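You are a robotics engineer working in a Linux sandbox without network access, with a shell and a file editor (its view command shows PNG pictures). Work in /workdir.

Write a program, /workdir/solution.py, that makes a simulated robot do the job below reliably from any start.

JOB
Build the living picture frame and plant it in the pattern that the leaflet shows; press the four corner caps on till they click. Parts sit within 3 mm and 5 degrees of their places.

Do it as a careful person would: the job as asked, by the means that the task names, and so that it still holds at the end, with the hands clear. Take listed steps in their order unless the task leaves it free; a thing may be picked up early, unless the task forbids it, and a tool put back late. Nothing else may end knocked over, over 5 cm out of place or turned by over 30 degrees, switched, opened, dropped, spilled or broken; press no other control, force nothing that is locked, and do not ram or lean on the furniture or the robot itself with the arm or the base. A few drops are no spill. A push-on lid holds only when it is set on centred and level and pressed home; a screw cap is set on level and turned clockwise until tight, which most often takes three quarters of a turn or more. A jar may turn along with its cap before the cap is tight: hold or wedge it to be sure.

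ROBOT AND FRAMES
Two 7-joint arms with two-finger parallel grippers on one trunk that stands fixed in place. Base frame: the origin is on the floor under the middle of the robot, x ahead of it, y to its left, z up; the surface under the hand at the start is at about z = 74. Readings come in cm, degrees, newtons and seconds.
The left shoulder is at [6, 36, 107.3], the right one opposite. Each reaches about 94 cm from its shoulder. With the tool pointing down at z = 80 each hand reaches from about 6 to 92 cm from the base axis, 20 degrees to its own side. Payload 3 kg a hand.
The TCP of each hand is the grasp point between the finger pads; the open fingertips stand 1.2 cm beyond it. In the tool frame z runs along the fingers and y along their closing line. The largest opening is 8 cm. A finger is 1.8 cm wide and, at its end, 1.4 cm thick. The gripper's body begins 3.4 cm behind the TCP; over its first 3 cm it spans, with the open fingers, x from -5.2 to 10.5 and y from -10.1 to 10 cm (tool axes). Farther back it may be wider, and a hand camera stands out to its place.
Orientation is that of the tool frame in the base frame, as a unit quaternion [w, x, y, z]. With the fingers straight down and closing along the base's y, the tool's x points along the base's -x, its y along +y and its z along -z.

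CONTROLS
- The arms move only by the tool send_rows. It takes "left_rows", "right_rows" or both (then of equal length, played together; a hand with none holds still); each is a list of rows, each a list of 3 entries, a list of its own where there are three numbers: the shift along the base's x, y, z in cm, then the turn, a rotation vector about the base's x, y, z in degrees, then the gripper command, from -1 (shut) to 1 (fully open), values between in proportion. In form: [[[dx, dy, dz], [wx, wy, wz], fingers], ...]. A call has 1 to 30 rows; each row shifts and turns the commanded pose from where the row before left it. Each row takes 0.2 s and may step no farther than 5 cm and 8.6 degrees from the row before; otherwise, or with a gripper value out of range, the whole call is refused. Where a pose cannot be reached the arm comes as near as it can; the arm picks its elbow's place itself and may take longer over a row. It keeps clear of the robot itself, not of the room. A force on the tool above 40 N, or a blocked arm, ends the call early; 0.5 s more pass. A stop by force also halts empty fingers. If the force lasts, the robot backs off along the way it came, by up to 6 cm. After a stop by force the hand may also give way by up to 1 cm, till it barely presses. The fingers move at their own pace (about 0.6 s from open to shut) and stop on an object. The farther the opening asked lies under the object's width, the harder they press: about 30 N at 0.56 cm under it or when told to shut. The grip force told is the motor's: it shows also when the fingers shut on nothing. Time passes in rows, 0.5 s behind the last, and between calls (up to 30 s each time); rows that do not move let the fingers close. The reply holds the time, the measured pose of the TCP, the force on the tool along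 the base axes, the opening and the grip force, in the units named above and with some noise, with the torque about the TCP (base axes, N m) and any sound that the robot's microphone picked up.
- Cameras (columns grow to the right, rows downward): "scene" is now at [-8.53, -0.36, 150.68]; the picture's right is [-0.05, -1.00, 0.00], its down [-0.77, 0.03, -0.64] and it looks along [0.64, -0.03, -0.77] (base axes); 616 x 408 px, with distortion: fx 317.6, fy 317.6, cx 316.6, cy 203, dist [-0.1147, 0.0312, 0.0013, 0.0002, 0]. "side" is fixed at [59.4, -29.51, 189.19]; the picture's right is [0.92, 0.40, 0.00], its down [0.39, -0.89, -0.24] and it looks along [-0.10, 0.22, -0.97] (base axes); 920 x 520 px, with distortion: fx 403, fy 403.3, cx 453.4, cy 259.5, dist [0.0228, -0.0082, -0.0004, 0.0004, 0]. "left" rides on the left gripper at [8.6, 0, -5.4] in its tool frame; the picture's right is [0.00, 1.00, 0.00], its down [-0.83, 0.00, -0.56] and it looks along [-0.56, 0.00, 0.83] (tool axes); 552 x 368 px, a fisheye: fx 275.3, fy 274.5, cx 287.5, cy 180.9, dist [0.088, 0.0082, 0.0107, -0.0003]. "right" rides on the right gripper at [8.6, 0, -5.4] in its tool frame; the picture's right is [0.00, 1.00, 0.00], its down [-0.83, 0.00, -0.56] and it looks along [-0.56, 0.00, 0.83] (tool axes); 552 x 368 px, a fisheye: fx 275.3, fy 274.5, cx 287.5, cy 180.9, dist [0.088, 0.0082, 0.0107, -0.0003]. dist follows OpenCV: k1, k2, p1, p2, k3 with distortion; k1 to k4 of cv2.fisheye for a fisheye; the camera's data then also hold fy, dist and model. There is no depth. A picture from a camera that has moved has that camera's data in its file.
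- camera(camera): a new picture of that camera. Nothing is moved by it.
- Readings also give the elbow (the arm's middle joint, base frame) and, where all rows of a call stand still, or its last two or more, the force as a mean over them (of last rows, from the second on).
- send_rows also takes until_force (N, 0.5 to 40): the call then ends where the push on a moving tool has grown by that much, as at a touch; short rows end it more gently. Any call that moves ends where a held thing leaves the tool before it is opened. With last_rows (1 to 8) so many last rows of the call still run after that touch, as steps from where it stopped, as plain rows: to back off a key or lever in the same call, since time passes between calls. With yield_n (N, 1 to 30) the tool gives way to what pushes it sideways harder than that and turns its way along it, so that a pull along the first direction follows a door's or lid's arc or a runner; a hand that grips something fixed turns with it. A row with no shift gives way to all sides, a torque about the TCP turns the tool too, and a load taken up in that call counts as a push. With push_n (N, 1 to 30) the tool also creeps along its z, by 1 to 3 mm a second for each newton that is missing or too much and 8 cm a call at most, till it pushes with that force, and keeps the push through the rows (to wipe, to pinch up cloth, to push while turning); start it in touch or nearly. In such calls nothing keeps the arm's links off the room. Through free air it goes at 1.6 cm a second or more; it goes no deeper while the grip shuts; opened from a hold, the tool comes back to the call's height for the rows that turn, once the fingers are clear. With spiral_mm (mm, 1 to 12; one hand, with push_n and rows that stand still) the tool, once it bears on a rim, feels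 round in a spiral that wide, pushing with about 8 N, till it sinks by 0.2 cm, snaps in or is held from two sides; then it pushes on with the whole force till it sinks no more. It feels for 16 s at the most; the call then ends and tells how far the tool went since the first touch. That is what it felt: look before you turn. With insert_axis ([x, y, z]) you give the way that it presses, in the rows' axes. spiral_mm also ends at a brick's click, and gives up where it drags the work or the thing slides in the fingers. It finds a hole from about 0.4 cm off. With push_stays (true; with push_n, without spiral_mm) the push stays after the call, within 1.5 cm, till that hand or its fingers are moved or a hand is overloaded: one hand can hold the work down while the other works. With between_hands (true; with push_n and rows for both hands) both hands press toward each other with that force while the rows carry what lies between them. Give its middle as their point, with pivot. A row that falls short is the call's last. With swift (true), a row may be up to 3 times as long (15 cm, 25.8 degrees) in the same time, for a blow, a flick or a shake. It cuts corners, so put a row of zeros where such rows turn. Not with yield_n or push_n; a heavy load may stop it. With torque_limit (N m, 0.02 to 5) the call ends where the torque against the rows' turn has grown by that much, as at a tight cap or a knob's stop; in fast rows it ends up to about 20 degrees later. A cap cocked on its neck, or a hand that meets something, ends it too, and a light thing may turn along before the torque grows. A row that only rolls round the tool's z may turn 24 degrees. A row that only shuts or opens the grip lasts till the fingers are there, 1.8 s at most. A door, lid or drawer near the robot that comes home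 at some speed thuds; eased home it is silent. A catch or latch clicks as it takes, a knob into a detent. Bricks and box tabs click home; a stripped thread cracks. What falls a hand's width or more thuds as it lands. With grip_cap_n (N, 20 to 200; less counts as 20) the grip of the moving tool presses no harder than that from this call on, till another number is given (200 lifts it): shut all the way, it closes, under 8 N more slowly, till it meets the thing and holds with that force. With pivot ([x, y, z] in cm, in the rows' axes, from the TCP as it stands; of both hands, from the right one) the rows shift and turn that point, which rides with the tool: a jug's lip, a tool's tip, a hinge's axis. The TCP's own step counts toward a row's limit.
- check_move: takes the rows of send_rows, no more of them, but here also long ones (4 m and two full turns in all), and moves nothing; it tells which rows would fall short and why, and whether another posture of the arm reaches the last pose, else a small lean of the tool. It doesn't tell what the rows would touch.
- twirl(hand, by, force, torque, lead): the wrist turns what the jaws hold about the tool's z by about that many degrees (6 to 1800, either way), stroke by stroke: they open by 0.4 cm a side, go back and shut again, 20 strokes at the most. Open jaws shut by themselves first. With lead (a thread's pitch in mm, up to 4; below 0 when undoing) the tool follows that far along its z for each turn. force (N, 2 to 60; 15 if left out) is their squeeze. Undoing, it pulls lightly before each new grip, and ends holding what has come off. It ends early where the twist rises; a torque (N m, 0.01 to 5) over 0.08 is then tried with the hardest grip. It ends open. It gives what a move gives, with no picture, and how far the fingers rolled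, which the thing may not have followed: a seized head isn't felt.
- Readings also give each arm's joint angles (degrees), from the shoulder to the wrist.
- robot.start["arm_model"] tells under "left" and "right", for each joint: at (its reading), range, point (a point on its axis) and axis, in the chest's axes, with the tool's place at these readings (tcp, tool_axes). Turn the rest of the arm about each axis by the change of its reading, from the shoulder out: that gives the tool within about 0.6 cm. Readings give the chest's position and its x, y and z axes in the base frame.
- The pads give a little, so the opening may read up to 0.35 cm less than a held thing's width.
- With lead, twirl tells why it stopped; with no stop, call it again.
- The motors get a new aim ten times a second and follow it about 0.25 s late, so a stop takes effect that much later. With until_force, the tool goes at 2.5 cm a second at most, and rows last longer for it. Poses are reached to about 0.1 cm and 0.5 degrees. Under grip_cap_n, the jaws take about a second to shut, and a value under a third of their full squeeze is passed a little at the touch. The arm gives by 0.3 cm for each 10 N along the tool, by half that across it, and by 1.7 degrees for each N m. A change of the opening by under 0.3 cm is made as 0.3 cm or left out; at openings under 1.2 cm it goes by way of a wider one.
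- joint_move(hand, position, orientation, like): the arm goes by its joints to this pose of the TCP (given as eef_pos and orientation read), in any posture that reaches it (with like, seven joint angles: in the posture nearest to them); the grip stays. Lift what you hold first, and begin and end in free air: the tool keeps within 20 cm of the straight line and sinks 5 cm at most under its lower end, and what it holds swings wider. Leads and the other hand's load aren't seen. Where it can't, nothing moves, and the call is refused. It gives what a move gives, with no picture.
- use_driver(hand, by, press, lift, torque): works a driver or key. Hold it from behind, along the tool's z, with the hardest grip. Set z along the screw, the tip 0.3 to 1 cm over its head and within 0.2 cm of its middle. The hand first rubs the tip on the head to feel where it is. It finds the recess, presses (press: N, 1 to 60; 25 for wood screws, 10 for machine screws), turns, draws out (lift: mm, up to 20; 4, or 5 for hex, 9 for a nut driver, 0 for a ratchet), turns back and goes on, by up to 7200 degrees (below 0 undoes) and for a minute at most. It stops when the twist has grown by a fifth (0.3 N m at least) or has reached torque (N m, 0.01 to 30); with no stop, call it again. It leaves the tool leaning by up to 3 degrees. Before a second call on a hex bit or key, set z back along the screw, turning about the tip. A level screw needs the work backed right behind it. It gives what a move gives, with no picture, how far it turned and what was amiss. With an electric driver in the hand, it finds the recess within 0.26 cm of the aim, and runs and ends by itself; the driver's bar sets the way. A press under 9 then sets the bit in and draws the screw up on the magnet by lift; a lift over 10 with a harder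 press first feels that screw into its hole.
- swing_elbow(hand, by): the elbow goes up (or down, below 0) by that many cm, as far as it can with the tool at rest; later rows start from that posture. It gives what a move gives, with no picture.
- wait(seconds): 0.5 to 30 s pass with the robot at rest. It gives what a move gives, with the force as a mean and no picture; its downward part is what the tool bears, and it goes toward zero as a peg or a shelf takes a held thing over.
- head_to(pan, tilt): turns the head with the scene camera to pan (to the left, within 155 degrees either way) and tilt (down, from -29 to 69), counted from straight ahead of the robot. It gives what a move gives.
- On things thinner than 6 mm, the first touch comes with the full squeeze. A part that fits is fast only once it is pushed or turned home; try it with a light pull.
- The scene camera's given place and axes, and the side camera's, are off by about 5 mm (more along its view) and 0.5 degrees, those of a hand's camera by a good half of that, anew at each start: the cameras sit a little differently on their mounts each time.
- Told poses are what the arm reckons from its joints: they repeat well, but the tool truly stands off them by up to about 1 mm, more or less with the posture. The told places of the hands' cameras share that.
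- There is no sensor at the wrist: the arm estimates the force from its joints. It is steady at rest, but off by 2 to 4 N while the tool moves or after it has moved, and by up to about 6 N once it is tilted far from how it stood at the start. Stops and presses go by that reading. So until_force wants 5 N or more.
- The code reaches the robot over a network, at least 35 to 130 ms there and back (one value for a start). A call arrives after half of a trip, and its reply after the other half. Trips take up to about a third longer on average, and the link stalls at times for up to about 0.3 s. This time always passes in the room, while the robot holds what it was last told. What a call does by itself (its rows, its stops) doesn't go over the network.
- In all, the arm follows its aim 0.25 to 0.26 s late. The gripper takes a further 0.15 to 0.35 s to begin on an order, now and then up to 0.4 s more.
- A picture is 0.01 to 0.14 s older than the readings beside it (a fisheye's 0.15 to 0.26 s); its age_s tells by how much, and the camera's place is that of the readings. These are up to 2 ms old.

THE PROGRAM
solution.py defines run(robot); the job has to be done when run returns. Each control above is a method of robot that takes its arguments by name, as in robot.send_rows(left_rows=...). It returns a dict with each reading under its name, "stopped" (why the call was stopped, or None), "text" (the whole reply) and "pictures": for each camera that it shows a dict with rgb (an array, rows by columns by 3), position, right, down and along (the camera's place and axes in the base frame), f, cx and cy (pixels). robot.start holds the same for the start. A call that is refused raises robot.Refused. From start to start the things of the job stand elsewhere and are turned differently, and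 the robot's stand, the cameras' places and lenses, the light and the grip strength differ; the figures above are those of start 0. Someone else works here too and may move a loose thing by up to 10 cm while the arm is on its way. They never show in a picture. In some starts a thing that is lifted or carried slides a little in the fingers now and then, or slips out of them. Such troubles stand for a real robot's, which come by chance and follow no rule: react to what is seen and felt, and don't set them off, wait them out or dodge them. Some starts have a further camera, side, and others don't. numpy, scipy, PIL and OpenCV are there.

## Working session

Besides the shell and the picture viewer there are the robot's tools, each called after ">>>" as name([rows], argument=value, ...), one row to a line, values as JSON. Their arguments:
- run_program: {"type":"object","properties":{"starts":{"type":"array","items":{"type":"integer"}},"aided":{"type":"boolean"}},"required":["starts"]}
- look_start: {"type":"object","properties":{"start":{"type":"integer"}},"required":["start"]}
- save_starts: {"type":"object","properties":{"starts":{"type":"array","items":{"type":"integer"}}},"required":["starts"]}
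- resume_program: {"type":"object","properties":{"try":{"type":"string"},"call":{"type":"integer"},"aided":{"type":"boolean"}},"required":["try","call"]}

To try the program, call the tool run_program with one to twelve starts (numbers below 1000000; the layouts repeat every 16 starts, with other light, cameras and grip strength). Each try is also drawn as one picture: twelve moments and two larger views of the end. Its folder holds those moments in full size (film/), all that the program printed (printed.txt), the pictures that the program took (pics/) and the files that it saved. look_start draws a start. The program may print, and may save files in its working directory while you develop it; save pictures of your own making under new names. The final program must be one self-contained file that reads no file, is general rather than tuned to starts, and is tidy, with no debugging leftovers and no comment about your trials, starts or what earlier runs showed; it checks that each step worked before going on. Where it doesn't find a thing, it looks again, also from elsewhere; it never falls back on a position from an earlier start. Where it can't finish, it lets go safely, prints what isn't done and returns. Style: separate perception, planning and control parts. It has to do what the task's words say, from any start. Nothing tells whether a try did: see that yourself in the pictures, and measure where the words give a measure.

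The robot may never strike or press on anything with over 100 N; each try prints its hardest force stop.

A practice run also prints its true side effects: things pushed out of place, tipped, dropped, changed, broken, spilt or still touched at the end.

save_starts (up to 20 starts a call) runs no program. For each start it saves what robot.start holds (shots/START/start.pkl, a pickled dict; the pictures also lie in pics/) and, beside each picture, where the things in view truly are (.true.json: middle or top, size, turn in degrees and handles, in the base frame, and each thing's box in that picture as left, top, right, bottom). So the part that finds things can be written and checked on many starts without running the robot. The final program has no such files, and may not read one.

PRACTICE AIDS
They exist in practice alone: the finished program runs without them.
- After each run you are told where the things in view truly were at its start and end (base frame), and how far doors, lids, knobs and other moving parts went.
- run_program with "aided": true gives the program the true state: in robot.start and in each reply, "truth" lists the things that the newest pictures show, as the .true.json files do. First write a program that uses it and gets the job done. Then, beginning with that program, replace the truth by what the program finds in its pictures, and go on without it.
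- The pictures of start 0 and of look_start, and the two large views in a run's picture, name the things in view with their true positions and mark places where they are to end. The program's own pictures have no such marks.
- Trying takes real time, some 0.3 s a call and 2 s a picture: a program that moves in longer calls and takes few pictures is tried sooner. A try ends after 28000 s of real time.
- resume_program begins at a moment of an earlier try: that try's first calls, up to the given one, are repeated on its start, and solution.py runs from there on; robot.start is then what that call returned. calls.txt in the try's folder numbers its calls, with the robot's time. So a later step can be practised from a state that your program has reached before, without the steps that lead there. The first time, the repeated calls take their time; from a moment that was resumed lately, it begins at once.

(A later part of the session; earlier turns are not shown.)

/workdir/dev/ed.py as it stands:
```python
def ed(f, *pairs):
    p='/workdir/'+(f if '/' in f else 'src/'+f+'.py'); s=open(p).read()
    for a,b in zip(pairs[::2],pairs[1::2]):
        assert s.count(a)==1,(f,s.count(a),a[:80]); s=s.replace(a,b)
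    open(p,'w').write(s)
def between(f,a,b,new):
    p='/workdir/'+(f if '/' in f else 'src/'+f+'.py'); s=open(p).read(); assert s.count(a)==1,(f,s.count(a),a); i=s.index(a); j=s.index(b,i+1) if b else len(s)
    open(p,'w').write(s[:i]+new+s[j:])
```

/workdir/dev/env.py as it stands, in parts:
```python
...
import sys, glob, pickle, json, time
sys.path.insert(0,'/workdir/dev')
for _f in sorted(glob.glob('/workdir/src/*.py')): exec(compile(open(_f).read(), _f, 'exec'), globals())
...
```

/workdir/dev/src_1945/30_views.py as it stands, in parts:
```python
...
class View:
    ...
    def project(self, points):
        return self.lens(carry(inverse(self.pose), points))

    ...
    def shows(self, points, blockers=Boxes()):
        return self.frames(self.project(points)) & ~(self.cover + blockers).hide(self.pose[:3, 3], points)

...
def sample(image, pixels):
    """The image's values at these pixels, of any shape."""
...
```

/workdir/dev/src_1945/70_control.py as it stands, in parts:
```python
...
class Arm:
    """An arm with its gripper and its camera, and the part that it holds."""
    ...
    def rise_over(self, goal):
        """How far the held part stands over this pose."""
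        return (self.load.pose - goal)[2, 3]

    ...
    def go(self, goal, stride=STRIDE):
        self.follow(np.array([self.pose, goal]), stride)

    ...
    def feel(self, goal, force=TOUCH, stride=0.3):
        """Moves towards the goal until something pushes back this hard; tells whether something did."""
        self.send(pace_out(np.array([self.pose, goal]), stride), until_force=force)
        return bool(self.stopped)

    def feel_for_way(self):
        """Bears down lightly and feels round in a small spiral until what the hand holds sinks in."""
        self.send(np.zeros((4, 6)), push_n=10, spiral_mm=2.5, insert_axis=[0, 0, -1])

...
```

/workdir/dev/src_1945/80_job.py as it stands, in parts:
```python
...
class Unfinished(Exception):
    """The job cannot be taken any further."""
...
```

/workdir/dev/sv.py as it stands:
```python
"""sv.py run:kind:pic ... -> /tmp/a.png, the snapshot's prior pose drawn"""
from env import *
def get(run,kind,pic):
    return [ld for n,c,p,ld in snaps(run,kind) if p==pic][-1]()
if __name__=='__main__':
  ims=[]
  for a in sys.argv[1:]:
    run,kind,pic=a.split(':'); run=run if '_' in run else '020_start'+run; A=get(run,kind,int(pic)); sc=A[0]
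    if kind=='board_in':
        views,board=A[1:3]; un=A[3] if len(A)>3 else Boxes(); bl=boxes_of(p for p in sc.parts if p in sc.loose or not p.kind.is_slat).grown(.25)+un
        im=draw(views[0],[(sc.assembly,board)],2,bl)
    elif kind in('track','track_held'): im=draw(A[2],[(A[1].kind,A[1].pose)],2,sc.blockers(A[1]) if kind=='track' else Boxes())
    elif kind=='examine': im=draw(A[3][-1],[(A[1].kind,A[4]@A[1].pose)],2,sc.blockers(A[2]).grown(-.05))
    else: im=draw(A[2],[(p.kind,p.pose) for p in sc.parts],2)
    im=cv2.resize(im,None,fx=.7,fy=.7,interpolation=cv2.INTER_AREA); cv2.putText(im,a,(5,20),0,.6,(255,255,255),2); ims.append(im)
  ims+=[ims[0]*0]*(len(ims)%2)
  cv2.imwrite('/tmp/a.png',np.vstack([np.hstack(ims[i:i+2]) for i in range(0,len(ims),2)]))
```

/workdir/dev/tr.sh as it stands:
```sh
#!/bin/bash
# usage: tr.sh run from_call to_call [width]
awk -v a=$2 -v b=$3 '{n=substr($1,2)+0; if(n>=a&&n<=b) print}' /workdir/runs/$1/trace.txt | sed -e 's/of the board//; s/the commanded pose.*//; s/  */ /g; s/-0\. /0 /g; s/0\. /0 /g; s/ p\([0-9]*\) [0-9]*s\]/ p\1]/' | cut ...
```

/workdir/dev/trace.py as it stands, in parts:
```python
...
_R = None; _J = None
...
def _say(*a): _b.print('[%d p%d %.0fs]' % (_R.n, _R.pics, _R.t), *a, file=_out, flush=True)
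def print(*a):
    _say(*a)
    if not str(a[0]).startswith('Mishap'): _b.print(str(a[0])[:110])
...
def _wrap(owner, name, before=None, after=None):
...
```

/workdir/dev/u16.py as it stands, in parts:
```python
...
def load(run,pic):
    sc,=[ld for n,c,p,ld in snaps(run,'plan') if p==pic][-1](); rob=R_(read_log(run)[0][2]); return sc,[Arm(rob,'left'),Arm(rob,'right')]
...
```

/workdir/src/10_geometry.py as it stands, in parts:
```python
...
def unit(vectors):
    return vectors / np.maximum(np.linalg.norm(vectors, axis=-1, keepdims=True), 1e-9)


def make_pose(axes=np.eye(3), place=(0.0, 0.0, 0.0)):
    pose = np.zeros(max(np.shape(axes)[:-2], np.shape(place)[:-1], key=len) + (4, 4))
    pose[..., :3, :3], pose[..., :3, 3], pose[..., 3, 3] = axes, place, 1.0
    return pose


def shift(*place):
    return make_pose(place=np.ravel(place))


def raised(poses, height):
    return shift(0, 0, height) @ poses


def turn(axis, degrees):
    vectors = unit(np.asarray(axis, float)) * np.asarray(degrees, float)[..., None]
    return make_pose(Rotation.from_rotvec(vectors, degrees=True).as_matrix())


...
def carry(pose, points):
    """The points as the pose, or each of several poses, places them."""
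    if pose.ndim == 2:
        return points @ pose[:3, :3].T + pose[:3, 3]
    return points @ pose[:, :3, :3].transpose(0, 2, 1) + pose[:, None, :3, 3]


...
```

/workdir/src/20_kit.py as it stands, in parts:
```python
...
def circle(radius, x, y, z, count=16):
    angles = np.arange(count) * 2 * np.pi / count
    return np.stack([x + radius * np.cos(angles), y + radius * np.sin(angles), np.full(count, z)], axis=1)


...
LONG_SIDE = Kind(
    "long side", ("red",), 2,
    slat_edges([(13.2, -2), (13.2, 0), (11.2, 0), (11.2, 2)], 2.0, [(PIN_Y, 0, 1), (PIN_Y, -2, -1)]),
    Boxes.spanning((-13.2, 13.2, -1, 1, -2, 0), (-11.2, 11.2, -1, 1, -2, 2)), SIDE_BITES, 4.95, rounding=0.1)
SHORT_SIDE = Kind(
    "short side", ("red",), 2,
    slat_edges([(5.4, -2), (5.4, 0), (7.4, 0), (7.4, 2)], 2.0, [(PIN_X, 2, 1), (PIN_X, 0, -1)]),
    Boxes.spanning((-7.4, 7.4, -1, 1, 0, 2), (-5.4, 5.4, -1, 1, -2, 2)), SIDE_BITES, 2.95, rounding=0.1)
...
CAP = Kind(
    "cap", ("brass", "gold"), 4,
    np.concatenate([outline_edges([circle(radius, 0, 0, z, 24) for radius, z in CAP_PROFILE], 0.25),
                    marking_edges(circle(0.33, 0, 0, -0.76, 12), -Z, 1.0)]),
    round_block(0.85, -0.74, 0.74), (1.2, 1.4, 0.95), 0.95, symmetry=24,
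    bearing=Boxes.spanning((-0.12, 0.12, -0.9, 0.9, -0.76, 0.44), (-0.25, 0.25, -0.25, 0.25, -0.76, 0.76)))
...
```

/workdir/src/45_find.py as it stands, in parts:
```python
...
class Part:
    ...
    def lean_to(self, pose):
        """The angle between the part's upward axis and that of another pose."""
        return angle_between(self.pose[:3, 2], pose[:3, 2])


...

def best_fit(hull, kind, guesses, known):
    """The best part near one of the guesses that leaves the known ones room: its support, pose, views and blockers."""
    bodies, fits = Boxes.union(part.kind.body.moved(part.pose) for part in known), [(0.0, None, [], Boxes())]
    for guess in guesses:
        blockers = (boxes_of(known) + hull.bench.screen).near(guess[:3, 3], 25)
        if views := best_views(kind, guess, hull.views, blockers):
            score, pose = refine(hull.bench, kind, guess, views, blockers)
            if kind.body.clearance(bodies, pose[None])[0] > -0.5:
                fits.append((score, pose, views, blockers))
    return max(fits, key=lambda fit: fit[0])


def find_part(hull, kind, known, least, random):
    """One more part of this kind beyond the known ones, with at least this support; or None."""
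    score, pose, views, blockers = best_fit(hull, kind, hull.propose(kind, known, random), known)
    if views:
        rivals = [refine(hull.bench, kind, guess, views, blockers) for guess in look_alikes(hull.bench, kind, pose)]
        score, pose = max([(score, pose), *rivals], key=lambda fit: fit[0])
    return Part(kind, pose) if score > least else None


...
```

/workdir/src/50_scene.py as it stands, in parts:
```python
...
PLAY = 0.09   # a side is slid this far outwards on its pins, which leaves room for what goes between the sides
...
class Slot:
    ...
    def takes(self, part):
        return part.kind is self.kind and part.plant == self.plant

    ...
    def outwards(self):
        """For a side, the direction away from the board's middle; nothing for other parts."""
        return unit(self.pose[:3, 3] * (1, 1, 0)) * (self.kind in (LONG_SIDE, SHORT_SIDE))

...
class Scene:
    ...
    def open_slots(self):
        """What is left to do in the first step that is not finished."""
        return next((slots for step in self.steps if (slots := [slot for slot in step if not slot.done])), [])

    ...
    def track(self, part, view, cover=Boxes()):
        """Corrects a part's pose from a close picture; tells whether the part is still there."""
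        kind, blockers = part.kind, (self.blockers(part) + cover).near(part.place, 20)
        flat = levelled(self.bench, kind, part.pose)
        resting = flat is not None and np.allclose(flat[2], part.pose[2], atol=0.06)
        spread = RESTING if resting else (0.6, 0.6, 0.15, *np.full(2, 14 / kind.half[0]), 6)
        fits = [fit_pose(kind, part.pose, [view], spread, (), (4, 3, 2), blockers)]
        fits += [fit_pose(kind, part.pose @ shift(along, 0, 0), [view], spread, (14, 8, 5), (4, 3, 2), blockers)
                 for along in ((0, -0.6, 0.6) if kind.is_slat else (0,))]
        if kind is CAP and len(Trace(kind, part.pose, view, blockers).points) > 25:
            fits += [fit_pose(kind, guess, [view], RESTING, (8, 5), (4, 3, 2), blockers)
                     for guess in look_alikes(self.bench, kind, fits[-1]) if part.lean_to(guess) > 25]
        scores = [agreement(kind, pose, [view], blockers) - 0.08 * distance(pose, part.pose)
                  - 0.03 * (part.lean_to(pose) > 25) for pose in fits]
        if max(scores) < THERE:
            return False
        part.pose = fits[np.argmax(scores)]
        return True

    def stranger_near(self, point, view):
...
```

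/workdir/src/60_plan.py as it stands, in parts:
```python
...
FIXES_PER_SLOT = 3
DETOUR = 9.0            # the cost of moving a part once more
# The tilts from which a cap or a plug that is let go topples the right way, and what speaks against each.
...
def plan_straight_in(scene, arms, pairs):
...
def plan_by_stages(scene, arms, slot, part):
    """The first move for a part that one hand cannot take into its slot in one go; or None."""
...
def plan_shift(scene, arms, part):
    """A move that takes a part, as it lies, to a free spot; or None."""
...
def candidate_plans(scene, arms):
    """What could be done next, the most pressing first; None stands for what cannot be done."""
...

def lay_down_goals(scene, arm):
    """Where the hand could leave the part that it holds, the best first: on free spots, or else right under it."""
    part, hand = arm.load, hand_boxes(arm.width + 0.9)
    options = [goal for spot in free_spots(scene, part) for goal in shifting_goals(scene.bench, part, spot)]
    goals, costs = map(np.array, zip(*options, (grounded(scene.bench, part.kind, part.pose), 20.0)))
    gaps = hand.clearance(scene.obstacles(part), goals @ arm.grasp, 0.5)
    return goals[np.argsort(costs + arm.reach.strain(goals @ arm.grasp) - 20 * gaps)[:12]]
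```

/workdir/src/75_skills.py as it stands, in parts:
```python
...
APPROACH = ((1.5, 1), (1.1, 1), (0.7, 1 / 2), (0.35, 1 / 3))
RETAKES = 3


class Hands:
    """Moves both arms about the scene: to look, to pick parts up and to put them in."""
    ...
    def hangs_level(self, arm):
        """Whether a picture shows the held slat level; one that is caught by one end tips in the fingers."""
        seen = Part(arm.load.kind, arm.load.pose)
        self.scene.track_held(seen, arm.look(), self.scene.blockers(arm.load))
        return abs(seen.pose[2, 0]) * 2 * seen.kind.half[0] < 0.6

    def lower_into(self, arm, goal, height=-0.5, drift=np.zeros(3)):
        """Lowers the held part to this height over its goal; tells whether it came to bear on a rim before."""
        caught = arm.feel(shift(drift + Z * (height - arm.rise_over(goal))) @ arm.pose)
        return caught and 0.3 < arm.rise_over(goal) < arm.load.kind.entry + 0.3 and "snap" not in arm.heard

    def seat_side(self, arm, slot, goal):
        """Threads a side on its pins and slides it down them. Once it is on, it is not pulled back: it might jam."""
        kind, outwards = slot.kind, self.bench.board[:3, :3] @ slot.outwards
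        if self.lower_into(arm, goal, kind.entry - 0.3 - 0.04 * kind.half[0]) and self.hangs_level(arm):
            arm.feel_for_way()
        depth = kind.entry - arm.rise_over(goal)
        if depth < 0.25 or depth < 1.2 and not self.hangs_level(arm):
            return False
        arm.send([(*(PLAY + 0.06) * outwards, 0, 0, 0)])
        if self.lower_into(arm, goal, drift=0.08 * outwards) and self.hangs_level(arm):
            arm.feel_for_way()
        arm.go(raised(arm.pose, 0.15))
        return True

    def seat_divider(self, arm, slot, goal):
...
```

```bash
cd /workdir; for r in 032_start56 033_start70 037_start95 041_start166 034_start76; do echo == $r; grep -E 'side.*(PRESS|does not sit|stuck)|PLAN.*-> (short|long) side|spiral' runs/$r/trace.txt | sed -e 's/\["[a-z]* joints allow[^"]*", //' | cut -c1-170 | head -14; done; ls dev/ex*.py; cat dev/ex12.py dev/stop1.py
```

```text
== 032_start56
[77 p21 108s] PLAN 2.7s long side [60.0, -24.4, 76.9] t0 -> long side at x 6.5, y 0.0 of the board r c1.1 o3.3 k0 g[-4.9, 0.0, 0.9] yaw -0>90 tilt 0>0
[108 p26 179s] PLAN 1.2s long side [60.0, -19.0, 76.9] t0 -> long side at x -6.5, y 0.0 of the board r c1.1 o4.2 k0 g[-7.7, 0.0, 0.9] yaw -0>90 tilt 0>0
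[140 p31 224s] PLAN 0.8s short side [66.5, -35.1, 76.9] t0 -> short side at x 0.0, y 12.3 of the board r c0.2 o4.2 k0 g[0.0, -0.0, 0.9] yaw -0>0 tilt 0>0
[170 p36 284s]   spiral None 'the right tool went since the first touch: [0.12, -0.39, -0.02]']
[183 p39 302s] Mishap: the short side at x 0.0, y 12.3 of the board does not sit in its place.
[197 p43 324s] PLAN 0.3s short side [79.9, -32.2, 76.9] t0 -> short side at x 0.0, y -12.3 of the board r c0.3 o4.2 k0 g[-0.7, 0.0, 0.9] yaw 73>0 tilt 0>0
[231 p48 393s]   spiral None 'the right tool went since the first touch: [0.03, 0.08, -0.02]']
== 033_start70
[77 p21 114s] PLAN 2.9s long side [65.1, -19.4, 77.0] t0 -> long side at x 6.5, y 0.0 of the board r c1.8 o3.3 k0 g[5.8, -0.0, 0.9] yaw 0>90 tilt 10>10
[109 p26 189s] PLAN 1.5s long side [65.1, -14.0, 77.0] t0 -> long side at x -6.5, y 0.0 of the board r c1.1 o4.2 k0 g[7.7, -0.0, 0.9] yaw 0>90 tilt 0>0
[142 p31 238s] PLAN 0.9s short side [71.6, -25.0, 77.0] t0 -> short side at x 0.0, y 12.3 of the board r c1.9 o4.2 k0 g[2.3, -0.0, 0.9] yaw 0>0 tilt 10>10
[239 p56 387s] PLAN 0.3s short side [85.9, -25.4, 77.0] t0 -> short side at x 0.0, y 12.3 of the board r c6.2 o5.0 k14 g[-2.3, 0.0, 0.9] yaw -78>-0 tilt 17>10
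[318 p75 516s] PLAN 0.6s short side [64.3, 0.4, 80.7] t38 -> short side at x 0.0, y -12.3 of the board l c1.4 o4.2 k0 g[1.8, -0.0, 1.0] yaw -0>-0 tilt 18>20
[349 p81 568s]   spiral stopped in row 4 (left hand): it sank and bears again, or is held from two sides; the commanded pose is now the measured one 'the left tool went s
[361 p84 585s] Mishap: the short side at x 0.0, y -12.3 of the board does not sit in its place.
== 037_start95
[79 p21 112s] PLAN 3.2s long side [70.1, -34.5, 76.9] t0 -> long side at x 6.5, y 0.0 of the board r c1.6 o3.3 k0 g[4.9, -0.0, 0.9] yaw 0>90 tilt 0>0
[111 p26 186s] PLAN 1.4s long side [70.1, -29.0, 76.9] t0 -> long side at x -6.5, y 0.0 of the board r c1.2 o4.2 k0 g[-7.7, 0.0, 0.9] yaw 0>90 tilt 0>0
[142 p31 232s] PLAN 1.5s short side [88.8, -40.5, 76.9] t0 -> short side at x 0.0, y 12.3 of the board r c1.8 o4.2 k0 g[1.8, -0.0, 1.0] yaw 8>-0 tilt 20>20
[174 p36 280s] PLAN 0.5s short side [88.4, -54.1, 76.9] t0 -> short side at x 0.0, y -12.3 of the board r c6.7 o5.0 k20 g[-1.4, 0.0, 0.9] yaw -94>-0 tilt 20>0
[214 p43 340s] Mishap: the short side at x 0.0, y -12.3 of the board does not sit in its place.
== 041_start166
[77 p21 108s] PLAN 3.5s long side [65.1, -19.5, 76.9] t0 -> long side at x 6.5, y 0.0 of the board r c1.8 o3.3 k0 g[5.8, -0.0, 0.9] yaw 0>90 tilt 10>10
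[109 p26 181s] PLAN 1.8s long side [65.1, -14.0, 76.9] t0 -> long side at x -6.5, y 0.0 of the board r c1.1 o4.2 k0 g[-7.7, 0.0, 0.9] yaw 0>90 tilt 0>0
[135 p30 238s]   spiral None 'the right tool went since the first touch: [-0.37, 0.54, -0.04]']
[143 p31 246s] PLAN 1.2s short side [71.5, -25.0, 76.9] t0 -> short side at x 0.0, y 12.3 of the board r c2.1 o4.2 k0 g[2.3, -0.0, 0.9] yaw 0>-0 tilt 10>10
[174 p36 291s] PLAN 0.4s short side [85.8, -25.4, 76.9] t0 -> short side at x 0.0, y -12.3 of the board r c3.6 o5.0 k8 g[-0.7, 0.0, 0.9] yaw 103>-0 tilt 8>0
[202 p41 340s]   spiral stopped in row 4 (right hand): it sank and bears again, or is held from two sides; the commanded pose is now the measured one 'the right tool went
[214 p44 356s] Mishap: the short side at x 0.0, y -12.3 of the board does not sit in its place.
[248 p50 424s]   spiral stopped in row 4 (left hand): it sank and bears again, or is held from two sides; the commanded pose is now the measured one 'the left tool went s
[343 p59 595s]   spiral None 'the left tool went since the first touch: [-0.07, 0.25, -0.02]']
[373 p63 643s]   spiral stopped in row 4 (right hand): it sank and bears again, or is held from two sides; the commanded pose is now the measured one 'the right tool went
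== 034_start76
[76 p21 110s] PLAN 2.3s long side [65.0, -29.5, 76.9] t0 -> long side at x 6.5, y 0.0 of the board r c1.1 o3.3 k0 g[4.9, -0.0, 0.9] yaw -0>90 tilt 0>0
[103 p26 181s] PLAN 0.7s long side [74.2, -11.4, 78.1] t0 -> long side at x 6.5, y 0.0 of the board r c1.1 o4.2 k0 g[7.0, -0.0, 0.9] yaw 55>90 tilt 0>0
[137 p32 229s] PLAN 1.1s long side [65.0, -24.0, 76.9] t0 -> long side at x -6.5, y 0.0 of the board r c1.2 o4.2 k0 g[7.7, -0.0, 0.9] yaw -0>90 tilt 0>0
[163 p36 286s]   spiral None 'the right tool went since the first touch: [-0.04, 0.52, -0.06]']
[178 p39 306s] Mishap: the long side at x -6.5, y 0.0 of the board does not sit in its place.
[191 p43 323s] PLAN 1.0s short side [71.5, -35.0, 77.0] t0 -> short side at x 0.0, y 12.3 of the board r c1.0 o3.3 k0 g[-2.1, 0.0, 0.9] yaw -0>0 tilt 0>0
[223 p48 373s] PLAN 0.4s short side [71.5, -40.2, 77.0] t0 -> short side at x 0.0, y -12.3 of the board r c0.0 o4.2 k0 g[0.0, -0.0, 0.9] yaw -0>0 tilt 0>0
dev/ex1.py
dev/ex10.py
dev/ex11.py
dev/ex12.py
dev/ex2.py
dev/ex3.py
dev/ex4.py
dev/ex5.py
dev/ex6.py
dev/ex7.py
dev/ex8.py
dev/ex9.py
dev/exlib.py
_rng = None; _left = {}; _armed = [False]
_follow, _put = Arm.follow, Hands.put_in
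def _put_in(self, arm, slot, goal):
    _armed[0] = self.bench.board if _left.get(slot.kind) and _rng.random() < _left[slot.kind] / max(len(self.scene.open_slots), 1) * 1.3 else None
    try: return _put(self, arm, slot, goal)
    finally: _armed[0] = None
def _follow2(self, path, stride=STRIDE):
    if self.load and _armed[0] is not None and _armed[0] is not False and len(path) > 5:
        loc = carry(inverse(_armed[0]), (path @ inverse(self.grasp))[:, :3, 3])
        over = np.flatnonzero((np.abs(loc[:, 0]) < 7.5) & (np.abs(loc[:, 1]) < 13.3))
        if len(over):
            i = max(int(_rng.choice(over)), 1); part = self.load; _left[part.kind] -= 1; _armed[0] = None
            _follow(self, path[:i + 1], stride); w = self.width
            self.load = None; self.set_opening(min(w + 2, 8)); self.settle()
            _say('INJECT', part.kind.name, part.plant, loc[i])
            raise Mishap('dropped on purpose', part.place, part)
    return _follow(self, path, stride)
Arm.follow, Hands.put_in = _follow2, _put_in
_run0 = _run
def _run(robot):
    global _rng
    _rng = np.random.default_rng(int(abs(robot.start['left_eef_pos'][0]) * 1000))
    _left.update({PLUG: 2})
    _run0(robot)
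TRIES_PER_SLOT = 10
_plan0 = plan_next
def plan_next(*a):
    if _R.t > 2300: raise Unfinished('time is up')
    return _plan0(*a)

_land = landing_error; _n = [0]
def landing_error(*a):
    r = _land(*a); _n[0] += 1
    if _rng.random() < .22: _say('INJECT off'); return (.3, 0)
    return r
_plan1 = plan_next
def plan_next(scene, arms):
    if scene.open_slots[0].kind is PLUG: raise Unfinished('enough')
    return _plan1(scene, arms)
```

```bash
cd /workdir; dev/tr.sh 032_start56 168 245 170; echo; dev/tr.sh 037_start95 195 232 170; echo; dev/tr.sh 041_start166 130 143 170;  dev/tr.sh 041_start166 196 232 170; echo; dev/tr.sh 034_start76 155 191 170
```

```text
[169 p36] held [ 0.06 0 0 0.01 -0.07 -0.05] sup 0.94
[170 p36] spiral None ["right joints allow a turn about the tool's z of: [90.0, -270.0]", 'the right tool went since the first touch: [0.12, -0.39, -0.02]']
[177 p37] board [ 0.08 -0.02 -0.14] 0.90 [ 0.13 -0.02 0.34]
[177 p37] examine False 1 [ 0.13 -0.31 -0.09] [0.34 0.52]
[180 p38] examine False 2 [-0.05 -0.3 0 ] [0.3 0.22]
[183 p39] examine False 3 [-0.05 -0.3 0 ] [0.31 0.27]
[183 p39] Mishap: the short side at x 0.0, y 12.3 does not sit in its place.
[197 p43] board [ 0 -0.01 0 ] 0.85 [ 0.21 -0.04 0.2 ]
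[197 p43] among 4.0s [ 0.04 -0.22 -0.1 ]
[197 p43] examine True 4 [-0.09 -0.01 0.01] [0.09 0.27]
[197 p43] examine True 4 [ 0.06 -0.06 0 ] [0.09 0.18]
[197 p43] examine True 4 [-0.09 -0.15 0 ] [0.18 0.28]
[197 p43] search 1.4s dropped [] new ['short side [62.2, 12.6, 78.1] t0'] missing [] MB 271
[197 p43] PLAN 0.3s short side [79.9, -32.2, 76.9] t0 -> short side at x 0.0, y -12.3 r c0.3 o4.2 k0 g[-0.7, 0.0, 0.9] yaw 73>0 tilt 0>0
[199 p43] elbow right 29.7 29.5
[200 p43] elbow right 29.5 29.5
[204 p44] track True [ 0.01 -0.01 0 0 -0.02 -0.02] sup 0.99
[209 p44] hold 1.96
[215 p45] held [ 0.01 0 -0.02 0.04 -0.27 -0.03] sup 0.97
[218 p46] held [ 0 0 -0.01 0.05 -0.08 -0.02] sup 0.95
[218 p46] board [0.03 0.01 0 ] 0.94 [ 0.25 -0.26 0.1 ]
[222 p46] lined [-0.05 -0.03] [-0.31 0.08 -0.42]
[223 p46] rise 2.38 [-0.02 0.01] F [ 0.6 0.2 -0.8]
[225 p47] held [ 0.01 0 0.01 0.04 0.01 -0.06] sup 0.96
[227 p47] rise 2.02 [ 0.02 -0.11] F [0.9 2.7 0.3]
[230 p48] held [ 0.07 -0.01 0.01 0.01 0.13 -0.09] sup 0.96
[231 p48] spiral None ["right joints allow a turn about the tool's z of: [130.0, -270.0]", 'the right tool went since the first touch: [0.03, 0.08, -0.02]']
[237 p49] board [ 0 -0.01 -0.09] 0.94 [ 0.28 -0.25 0.1 ]
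[237 p49] examine True 1 [-0.02 0 0 ] [0.02 0.31]
[237 p49] PLAN 3.3s cap [72.5, -42.2, 75.7] t0 -> cap at x 6.4, y 12.2 r c2.5 o4.0 k0 g[-0.1, 0.0, 0.8] yaw -0>45 tilt 10>10
[240 p50] track True [0 -0.02 0 0 -0.01 0.4 ] sup 0.96
[245 p50] hold 1.66

[195 p39] lined [ 0.02 -0.03] [-0.07 0.02 -0.02]
[196 p39] rise 2.34 [0 0.06] F [ 0.9 2.1 -0.2]
[198 p40] held [ 0.02 -0.01 -0.05 0.04 -0.49 0.08] sup 0.95
[200 p40] rise -0.06 [ 0.02 -0.12] F [1.2 4.4 2. ]
[206 p41] board [-0.05 -0.55 0.02] 0.85 [ 0.14 0.02 -0.15]
[206 p41] examine False 1 [-0.05 -0.05 0 ] [0.07 0.8 ]
[210 p42] examine False 2 [0.06 0.19 0.46] [0.5 2.87]
[214 p43] examine False 3 [0.05 0.15 0.54] [0.56 2.64]
[214 p43] Mishap: the short side at x 0.0, y -12.3 does not sit in its place.
[226 p47] board [ 0 0 -0.] 0.83 [ 0.09 -0.54 -0.14]
[226 p47] among 6.1s [ 0.01 0.3 -0.09]
[226 p47] examine True 3 [-0.05 -0.03 0 ] [0.06 0.04]
[226 p47] examine True 4 [0.04 0 0 ] [0.04 0.11]
[226 p47] examine True 4 [0 0.11 0.01] [0.11 0.08]
[226 p47] search 1.5s dropped [] new ['short side [72.1, -22.0, 78.1] t0'] missing [] MB 281
[226 p47] PLAN 4.4s cap [80.6, -48.0, 75.7] t0 -> cap at x 6.4, y 12.2 r c3.9 o4.0 k0 g[-0.0, 0.0, 0.9] yaw -7>30 tilt 20>20
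[229 p48] track True [ 0.02 0.04 0 0 -0.01 -0.05] sup 0.98

[130 p29] lined [-0.03 0.01] [ 0.23 -0.23 0.18]
[131 p29] rise 4.62 [ 0 -0.12] F [-0.4 0.3 0.1]
[134 p30] held [-0.05 0.01 -0.03 0 -0.16 -0.03] sup 0.96
[135 p30] spiral None ["right joints allow a turn about the tool's z of: [210.0, -180.0]", 'the right tool went since the first touch: [-0.37, 0.54, -0.04]']
[137 p30] rise -0.02 [-0.32 0.52] F [ 0.3 1. -0.2]
[143 p31] board [-0.28 0.41 -0.61] 0.93 [0.2 0.18 0.03]
[143 p31] examine True 1 [ 0.03 0.03 0 ] [0.05 0.27]
[143 p31] PLAN 1.2s short side [71.5, -25.0, 76.9] t0 -> short side at x 0.0, y 12.3 r c2.1 o4.2 k0 g[2.3, -0.0, 0.9] yaw 0>-0 tilt 10>10
[197 p40] held [-0.01 0 -0.04 -0.01 -0.34 -0.12] sup 0.97
[199 p40] rise 1.96 [-0.02 -0.04] F [-0.2 3.7 -1.5]
[201 p41] held [-0.01 0 -0.03 0 -0.31 -0.05] sup 0.97
[202 p41] spiral stopped in row 4 (right hand): it sank and bears again, or is held from two sides; 
[202 p41] !! [] stopped in row 4 (right hand): it sank and bears again, or is held from two sides; 
[208 p42] board [-0.01 0 -0.11] 0.65 [-0.05 0.58 -0.56]
[208 p42] examine False 1 [-0.03 0.15 0 ] [0.15 1.4 ]
[211 p43] examine False 2 [-0.04 0.15 0 ] [0.16 1.45]
[214 p44] examine False 3 [-0.05 0.17 0 ] [0.17 1.41]
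[214 p44] Mishap: the short side at x 0.0, y -12.3 does not sit in its place.
[227 p48] board [0 0.01 0.01] 0.89 [-0.06 0.58 -0.67]
[227 p48] among 5.4s [-0.6 0.3 -0.63]
[227 p48] examine True 3 [-0.06 -0.04 0.01] [0.07 0.11]
[227 p48] examine True 4 [ 0.05 -0.01 0.01] [0.05 0.24]
[227 p48] examine True 4 [0.01 0.05 0.01] [0.05 0.17]
[227 p48] search 1.8s dropped [] new ['short side [66.2, -5.9, 78.1] t0'] missing [] MB 279
[227 p48] PLAN 4.6s cap [60.8, -10.9, 75.7] t0 -> cap at x 6.4, y 12.2 l c3.2 o4.0 k0 g[0.0, 0.0, 0.8] yaw -92>-16 tilt 0>0
[232 p49] track True [-0.06 0.07 0 -0.01 0 0.07] sup 0.94

[158 p35] lined [0.05 0.02] [-0.05 0.38 -0.41]
[159 p35] rise 4.68 [0 -0.11] F [-0.3 -0.6 -1.9]
[162 p36] held [-0.03 0.01 -0.03 0.05 0.01 0.05] sup 0.90
[163 p36] spiral None ["right joints allow a turn about the tool's z of: [220.0, -180.0]", 'the right tool went since the first touch: [-0.04, 0.52, -0.06]']
[165 p36] rise -0.02 [-0.07 0.54] F [0.2 0.5 1.4]
[171 p37] board [-0.01 0.05 0.12] 0.66 [ 0.22 0.32 -0.03]
[171 p37] examine False 1 [0.07 0.41 0.02] [0.42 0.21]
[175 p38] examine False 2 [0.04 0.38 0.12] [0.39 0.91]
[178 p39] examine False 3 [0.06 0.34 0.01] [0.34 0.52]
[178 p39] Mishap: the long side at x -6.5, y 0.0 does not sit in its place.
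[191 p43] board [ 0 0 -0.] 0.93 [0.2 0.37 0.09]
[191 p43] among 3.2s [-0.02 0.42 0.34]
[191 p43] examine True 4 [-0.06 -0.02 0.01] [0.07 0.16]
[191 p43] examine True 4 [0.12 0.05 0 ] [0.13 0.18]
[191 p43] search 1.0s dropped [] new ['long side [60.7, -3.8, 78.1] t0'] missing [] MB 285
[191 p43] PLAN 1.0s short side [71.5, -35.0, 77.0] t0 -> short side at x 0.0, y 12.3 r c1.0 o3.3 k0 g[-2.1, 0.0, 0.9] yaw -0>0 tilt 0>0
```

```bash
cd /workdir; cat > /tmp/e.py <<'EOF'
import sys; sys.path.insert(0,'/workdir/dev')
from ed import ed, between
between('60_plan','def plan_next(scene, arms):','def lay_down_goals','''def plan_detour(scene, arms, plan):
    """A move to a free spot, if the part's way on from there is so much easier than this plan; or None."""
    part, pose = plan.part, plan.part.pose
    slot = plan.slot or next((slot for slot in scene.open_slots if slot.takes(part)), None)
    if not slot or plan.cost < DETOUR or not (detour := plan_shift(scene, arms, part)):
        return None
    part.pose = detour.legs[0].goal
    sequel = plan_straight_in(scene, arms, [(slot, part)]) or plan_by_stages(scene, arms, slot, part)
    part.pose = pose
    return detour if sequel and detour.cost + sequel.cost + DETOUR / 3 < plan.cost else None


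def plan_next(scene, arms):
    """The most pressing thing that can be done, or None."""
    plan = next(filter(None, candidate_plans(scene, arms)), None)
    return isinstance(plan, Transfer) and plan_detour(scene, arms, plan) or plan


''')
ed('60_plan','DETOUR = 9.0            # the cost of moving a part once more','DETOUR = 12.0           # the cost of a move so awkward that it may pay to shift the part first',
   'DETOUR / 3 <','3 <')
ed('45_find','''def best_fit(hull, kind, guesses, known):''','''def right_way_round(kind, pose, views, blockers):
    """The pose; a cap's is turned over if the views show its hole, a dark spot, at the other end."""
    evidence = 0.0
    for view, end in itertools.product(views, (-1, 1) if kind is CAP else ()):
        face, normal = pose @ shift(0, 0, 0.72 * end), end * pose[:3, 2]
        if unit((view.pose - face)[:3, 3]) @ normal > 0.35 and view.shows(face[None, :3, 3], blockers)[0]:
            rings = carry(face, np.concatenate([circle(radius, 0, 0, 0) for radius in (0.15, 0.58)]))
            middle, rim = np.log(sample(view.sharp, view.project(rings)).mean(1) + 8).reshape(2, -1)
            evidence += end * (np.percentile(rim, 25) - middle.mean() - 0.16 - 0.35 * max(normal[2], 0))
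    return pose @ turn(X, 180) if evidence > 0 else pose


def best_fit(hull, kind, guesses, known):''',
'''    return Part(kind, pose) if score > least else None''','''    return Part(kind, right_way_round(kind, pose, views, blockers)) if score > least else None''')
ed('50_scene','''        part.pose = fits[np.argmax(scores)]
        return True
''','''        part.pose = right_way_round(kind, fits[np.argmax(scores)], [view], blockers)
        return True
''')
ed('75_skills','''        if self.lower_into(arm, goal, drift=0.08 * outwards) and self.hangs_level(arm):
            arm.feel_for_way()
        arm.go(raised(arm.pose, 0.15))
        return True
''','''        caught = self.lower_into(arm, goal, drift=0.08 * outwards)
        for end in (1, -1) if kind is SHORT_SIDE else ():
            caught = caught and self.work_past_laps(arm, goal, end)
        if caught and self.hangs_level(arm):
            arm.feel_for_way()
        arm.go(raised(arm.pose, 0.15))
        return True

    def work_past_laps(self, arm, goal, end):
        """For a short side that rests on a long one: dips this end in first, and with it shoves that side outwards.

        Tells whether it is still caught.
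        """
        seat = make_pose(goal[:3, :3], raised(arm.load.pose, -arm.rise_over(goal))[:3, 3])
        for along, height, tip in DIP_AND_SHOVE:
            arm.feel(seat @ shift(end * along, 0, height) @ turn(Y, end * tip) @ arm.grasp)
        return self.lower_into(arm, goal, drift=-0.1 * end * goal[:3, 0])
''','''RETAKES = 3
''','''DIP_AND_SHOVE = ((-0.15, 2.4, 1.6), (-0.15, 1.95, 1.6), (0.2, 1.98, 1.6), (0.2, 1.6, 0))   # shift, height and tip
RETAKES = 3
''')
EOF
python3 /tmp/e.py; cat > dev/ex13.py <<'EOF'
# sides only; the long ones are not pushed outwards (or only one is), so that short sides catch on the laps
_plan1 = plan_next
def plan_next(scene, arms):
    if scene.open_slots[0].kind is CAP or _R.t > 700: raise Unfinished('enough')
    return _plan1(scene, arms)
_seat, _low, _send = Hands.seat_side, Hands.lower_into, Arm.send
_mode = [None]; _k = [0]
def _seat2(self, arm, slot, goal):
    _mode[0] = slot.kind
    try: return _seat(self, arm, slot, goal)
    finally: _mode[0] = None
def _send2(self, steps, **o):
    steps = np.array(steps, float)
    if len(steps) == 1 and not o and abs(np.linalg.norm(steps[0, :2]) - PLAY - .06) < 1e-6 and steps[0, 2] == 0:
        if _mode[0] is LONG_SIDE: steps *= -0.3
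        else: _k[0] += 1; steps[0, 0] += 0.1 * (-1) ** (_k[0] + int(abs(_R.start['left_eef_pos'][0]) * 1000))
    return _send(self, steps, **o)
Hands.seat_side, Arm.send = _seat2, _send2
_wrap(Hands, 'work_past_laps', after=lambda r, b, t, h, a, g, e: _say('  WORK', e, r))
EOF
python3 dev/build.py dev/trace.py dev/ex13.py; python3 dev/lint.py x; cat dev/u16.py; cd dev; cat > v5.py <<'EOF'
from env import *
from sv import get
for run,pic in (('042_start174',107),('042_start174',101),('042_start174',113),('042_start176',48),('039_start98',48),('036_start82',42),('042_start173',48)):
    A=get(run,'track',pic); b=A[1].pose; r=A[0].track(*A[1:]); print(run,pic,r,'turned %.0f'%A[1].lean_to(b),'t%.0f'%A[1].tilt)
EOF
python3 v5.py
```

```text
2775 lines
unknown attrs set()
unused set()
unused local seat_cap {'slot'}
"""re-plan at plan snaps: run:pic"""
from env import *
import sys
class R_:
    def __init__(s,st): s.start=st
def leg(l, part):
    a, b, r = l.tool_at(part), l.goal @ l.grasp, l.arm.reach
    return f'{l.arm.name[0]} w{l.grips.width:.1f} c{l.cost:.1f} o{l.opening:.1f} k{l.skew:.0f} g{l.grasp[:3,3].round(1).tolist()} tilt {angle_between(a[:3,2],-Z):.0f}>{angle_between(b[:3,2],-Z):.0f} goal t{Part(PLUG,l.goal).tilt:.0f}'
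def load(run,pic):
    sc,=[ld for n,c,p,ld in snaps(run,'plan') if p==pic][-1](); rob=R_(read_log(run)[0][2]); return sc,[Arm(rob,'left'),Arm(rob,'right')]
if __name__=='__main__':
  for a in sys.argv[1:]:
    run,pic=a.split(':'); sc,arms=load(run,int(pic)); t0=time.time(); pl=plan_next(sc,arms)
    print(a,None if pl is None else (type(pl).__name__,pl.part.plant,pl.part.kind.name,round(pl.part.tilt),pl.slot is not None,[leg(l,pl.part) for l in getattr(pl,'legs',[])]),'%.0fs'%(time.time()-t0),flush=True)
  import resource; print('MB',resource.getrusage(0).ru_maxrss//1024)
042_start174 107 True turned 180 t90
042_start174 101 True turned 1 t90
042_start174 113 True turned 0 t180
042_start176 48 True turned 180 t0
039_start98 48 True turned 180 t0
036_start82 42 True turned 0 t0
042_start173 48 True turned 0 t0
```

```bash
cd /workdir/dev; grep -n 'PLAN' ../runs/037_start91/trace.txt | grep t180 | head -2 | cut -c1-120; python3 u16.py 042_start174:64 042_start174:70 042_start174:76 042_start174:82 042_start174:112 042_start174:118 042_start174:36 037_start91:52
```

```text
89:[305 p52 482s] PLAN 9.8s cap [34.9, -40.7, 74.8] t180 -> None l c17.3 o4.0 k0 g[0.0, 0.7, -1.0] yaw -192>0 tilt 50>30
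91:[311 p52 506s] PLAN 10.2s cap [34.9, -40.7, 74.8] t180 -> None l c19.3 o4.0 k0 g[0.0, 0.7, -1.0] yaw -192>0 tilt 50>3
042_start174:64 ('Transfer', '', 'cap', 90, False, ['r w1.8 c1.8 o4.0 k0 g[0.0, 0.9, 0.3] tilt 0>0 goal t90']) 6s
042_start174:70 ('Transfer', '', 'cap', 90, False, ['r w1.8 c10.0 o4.0 k0 g[0.0, 0.9, 0.3] tilt 20>40 goal t30']) 1s
042_start174:76 ('Transfer', '', 'cap', 90, False, ['r w1.8 c11.0 o4.0 k0 g[0.0, 0.9, 0.2] tilt 10>50 goal t30']) 5s
042_start174:82 ('Transfer', '', 'cap', 90, False, ['r w1.8 c0.9 o4.0 k0 g[0.0, 0.9, 0.0] tilt 0>0 goal t90']) 7s
042_start174:112 ('Transfer', '', 'cap', 180, False, ['r w1.8 c12.7 o4.0 k0 g[0.8, -0.0, -1.0] tilt 40>30 goal t110']) 8s
042_start174:118 ('Transfer', '', 'cap', 180, False, ['r w1.8 c12.4 o4.0 k0 g[0.2, 0.7, -1.0] tilt 50>20 goal t110']) 8s
042_start174:36 ('Transfer', '', 'short side', 90, True, ['r w4.0 c15.3 o6.2 k0 g[-3.5, 1.3, 0.0] tilt 0>45 goal t45', 'l w2.0 c0.0 o4.2 k0 g[4.2, -0.0, 0.9] tilt 90>0 goal t0']) 3s
037_start91:52 ('Transfer', '', 'cap', 180, False, ['r w1.8 c3.2 o4.0 k0 g[0.0, 0.1, -0.8] tilt 10>10 goal t180']) 9s
MB 170
```

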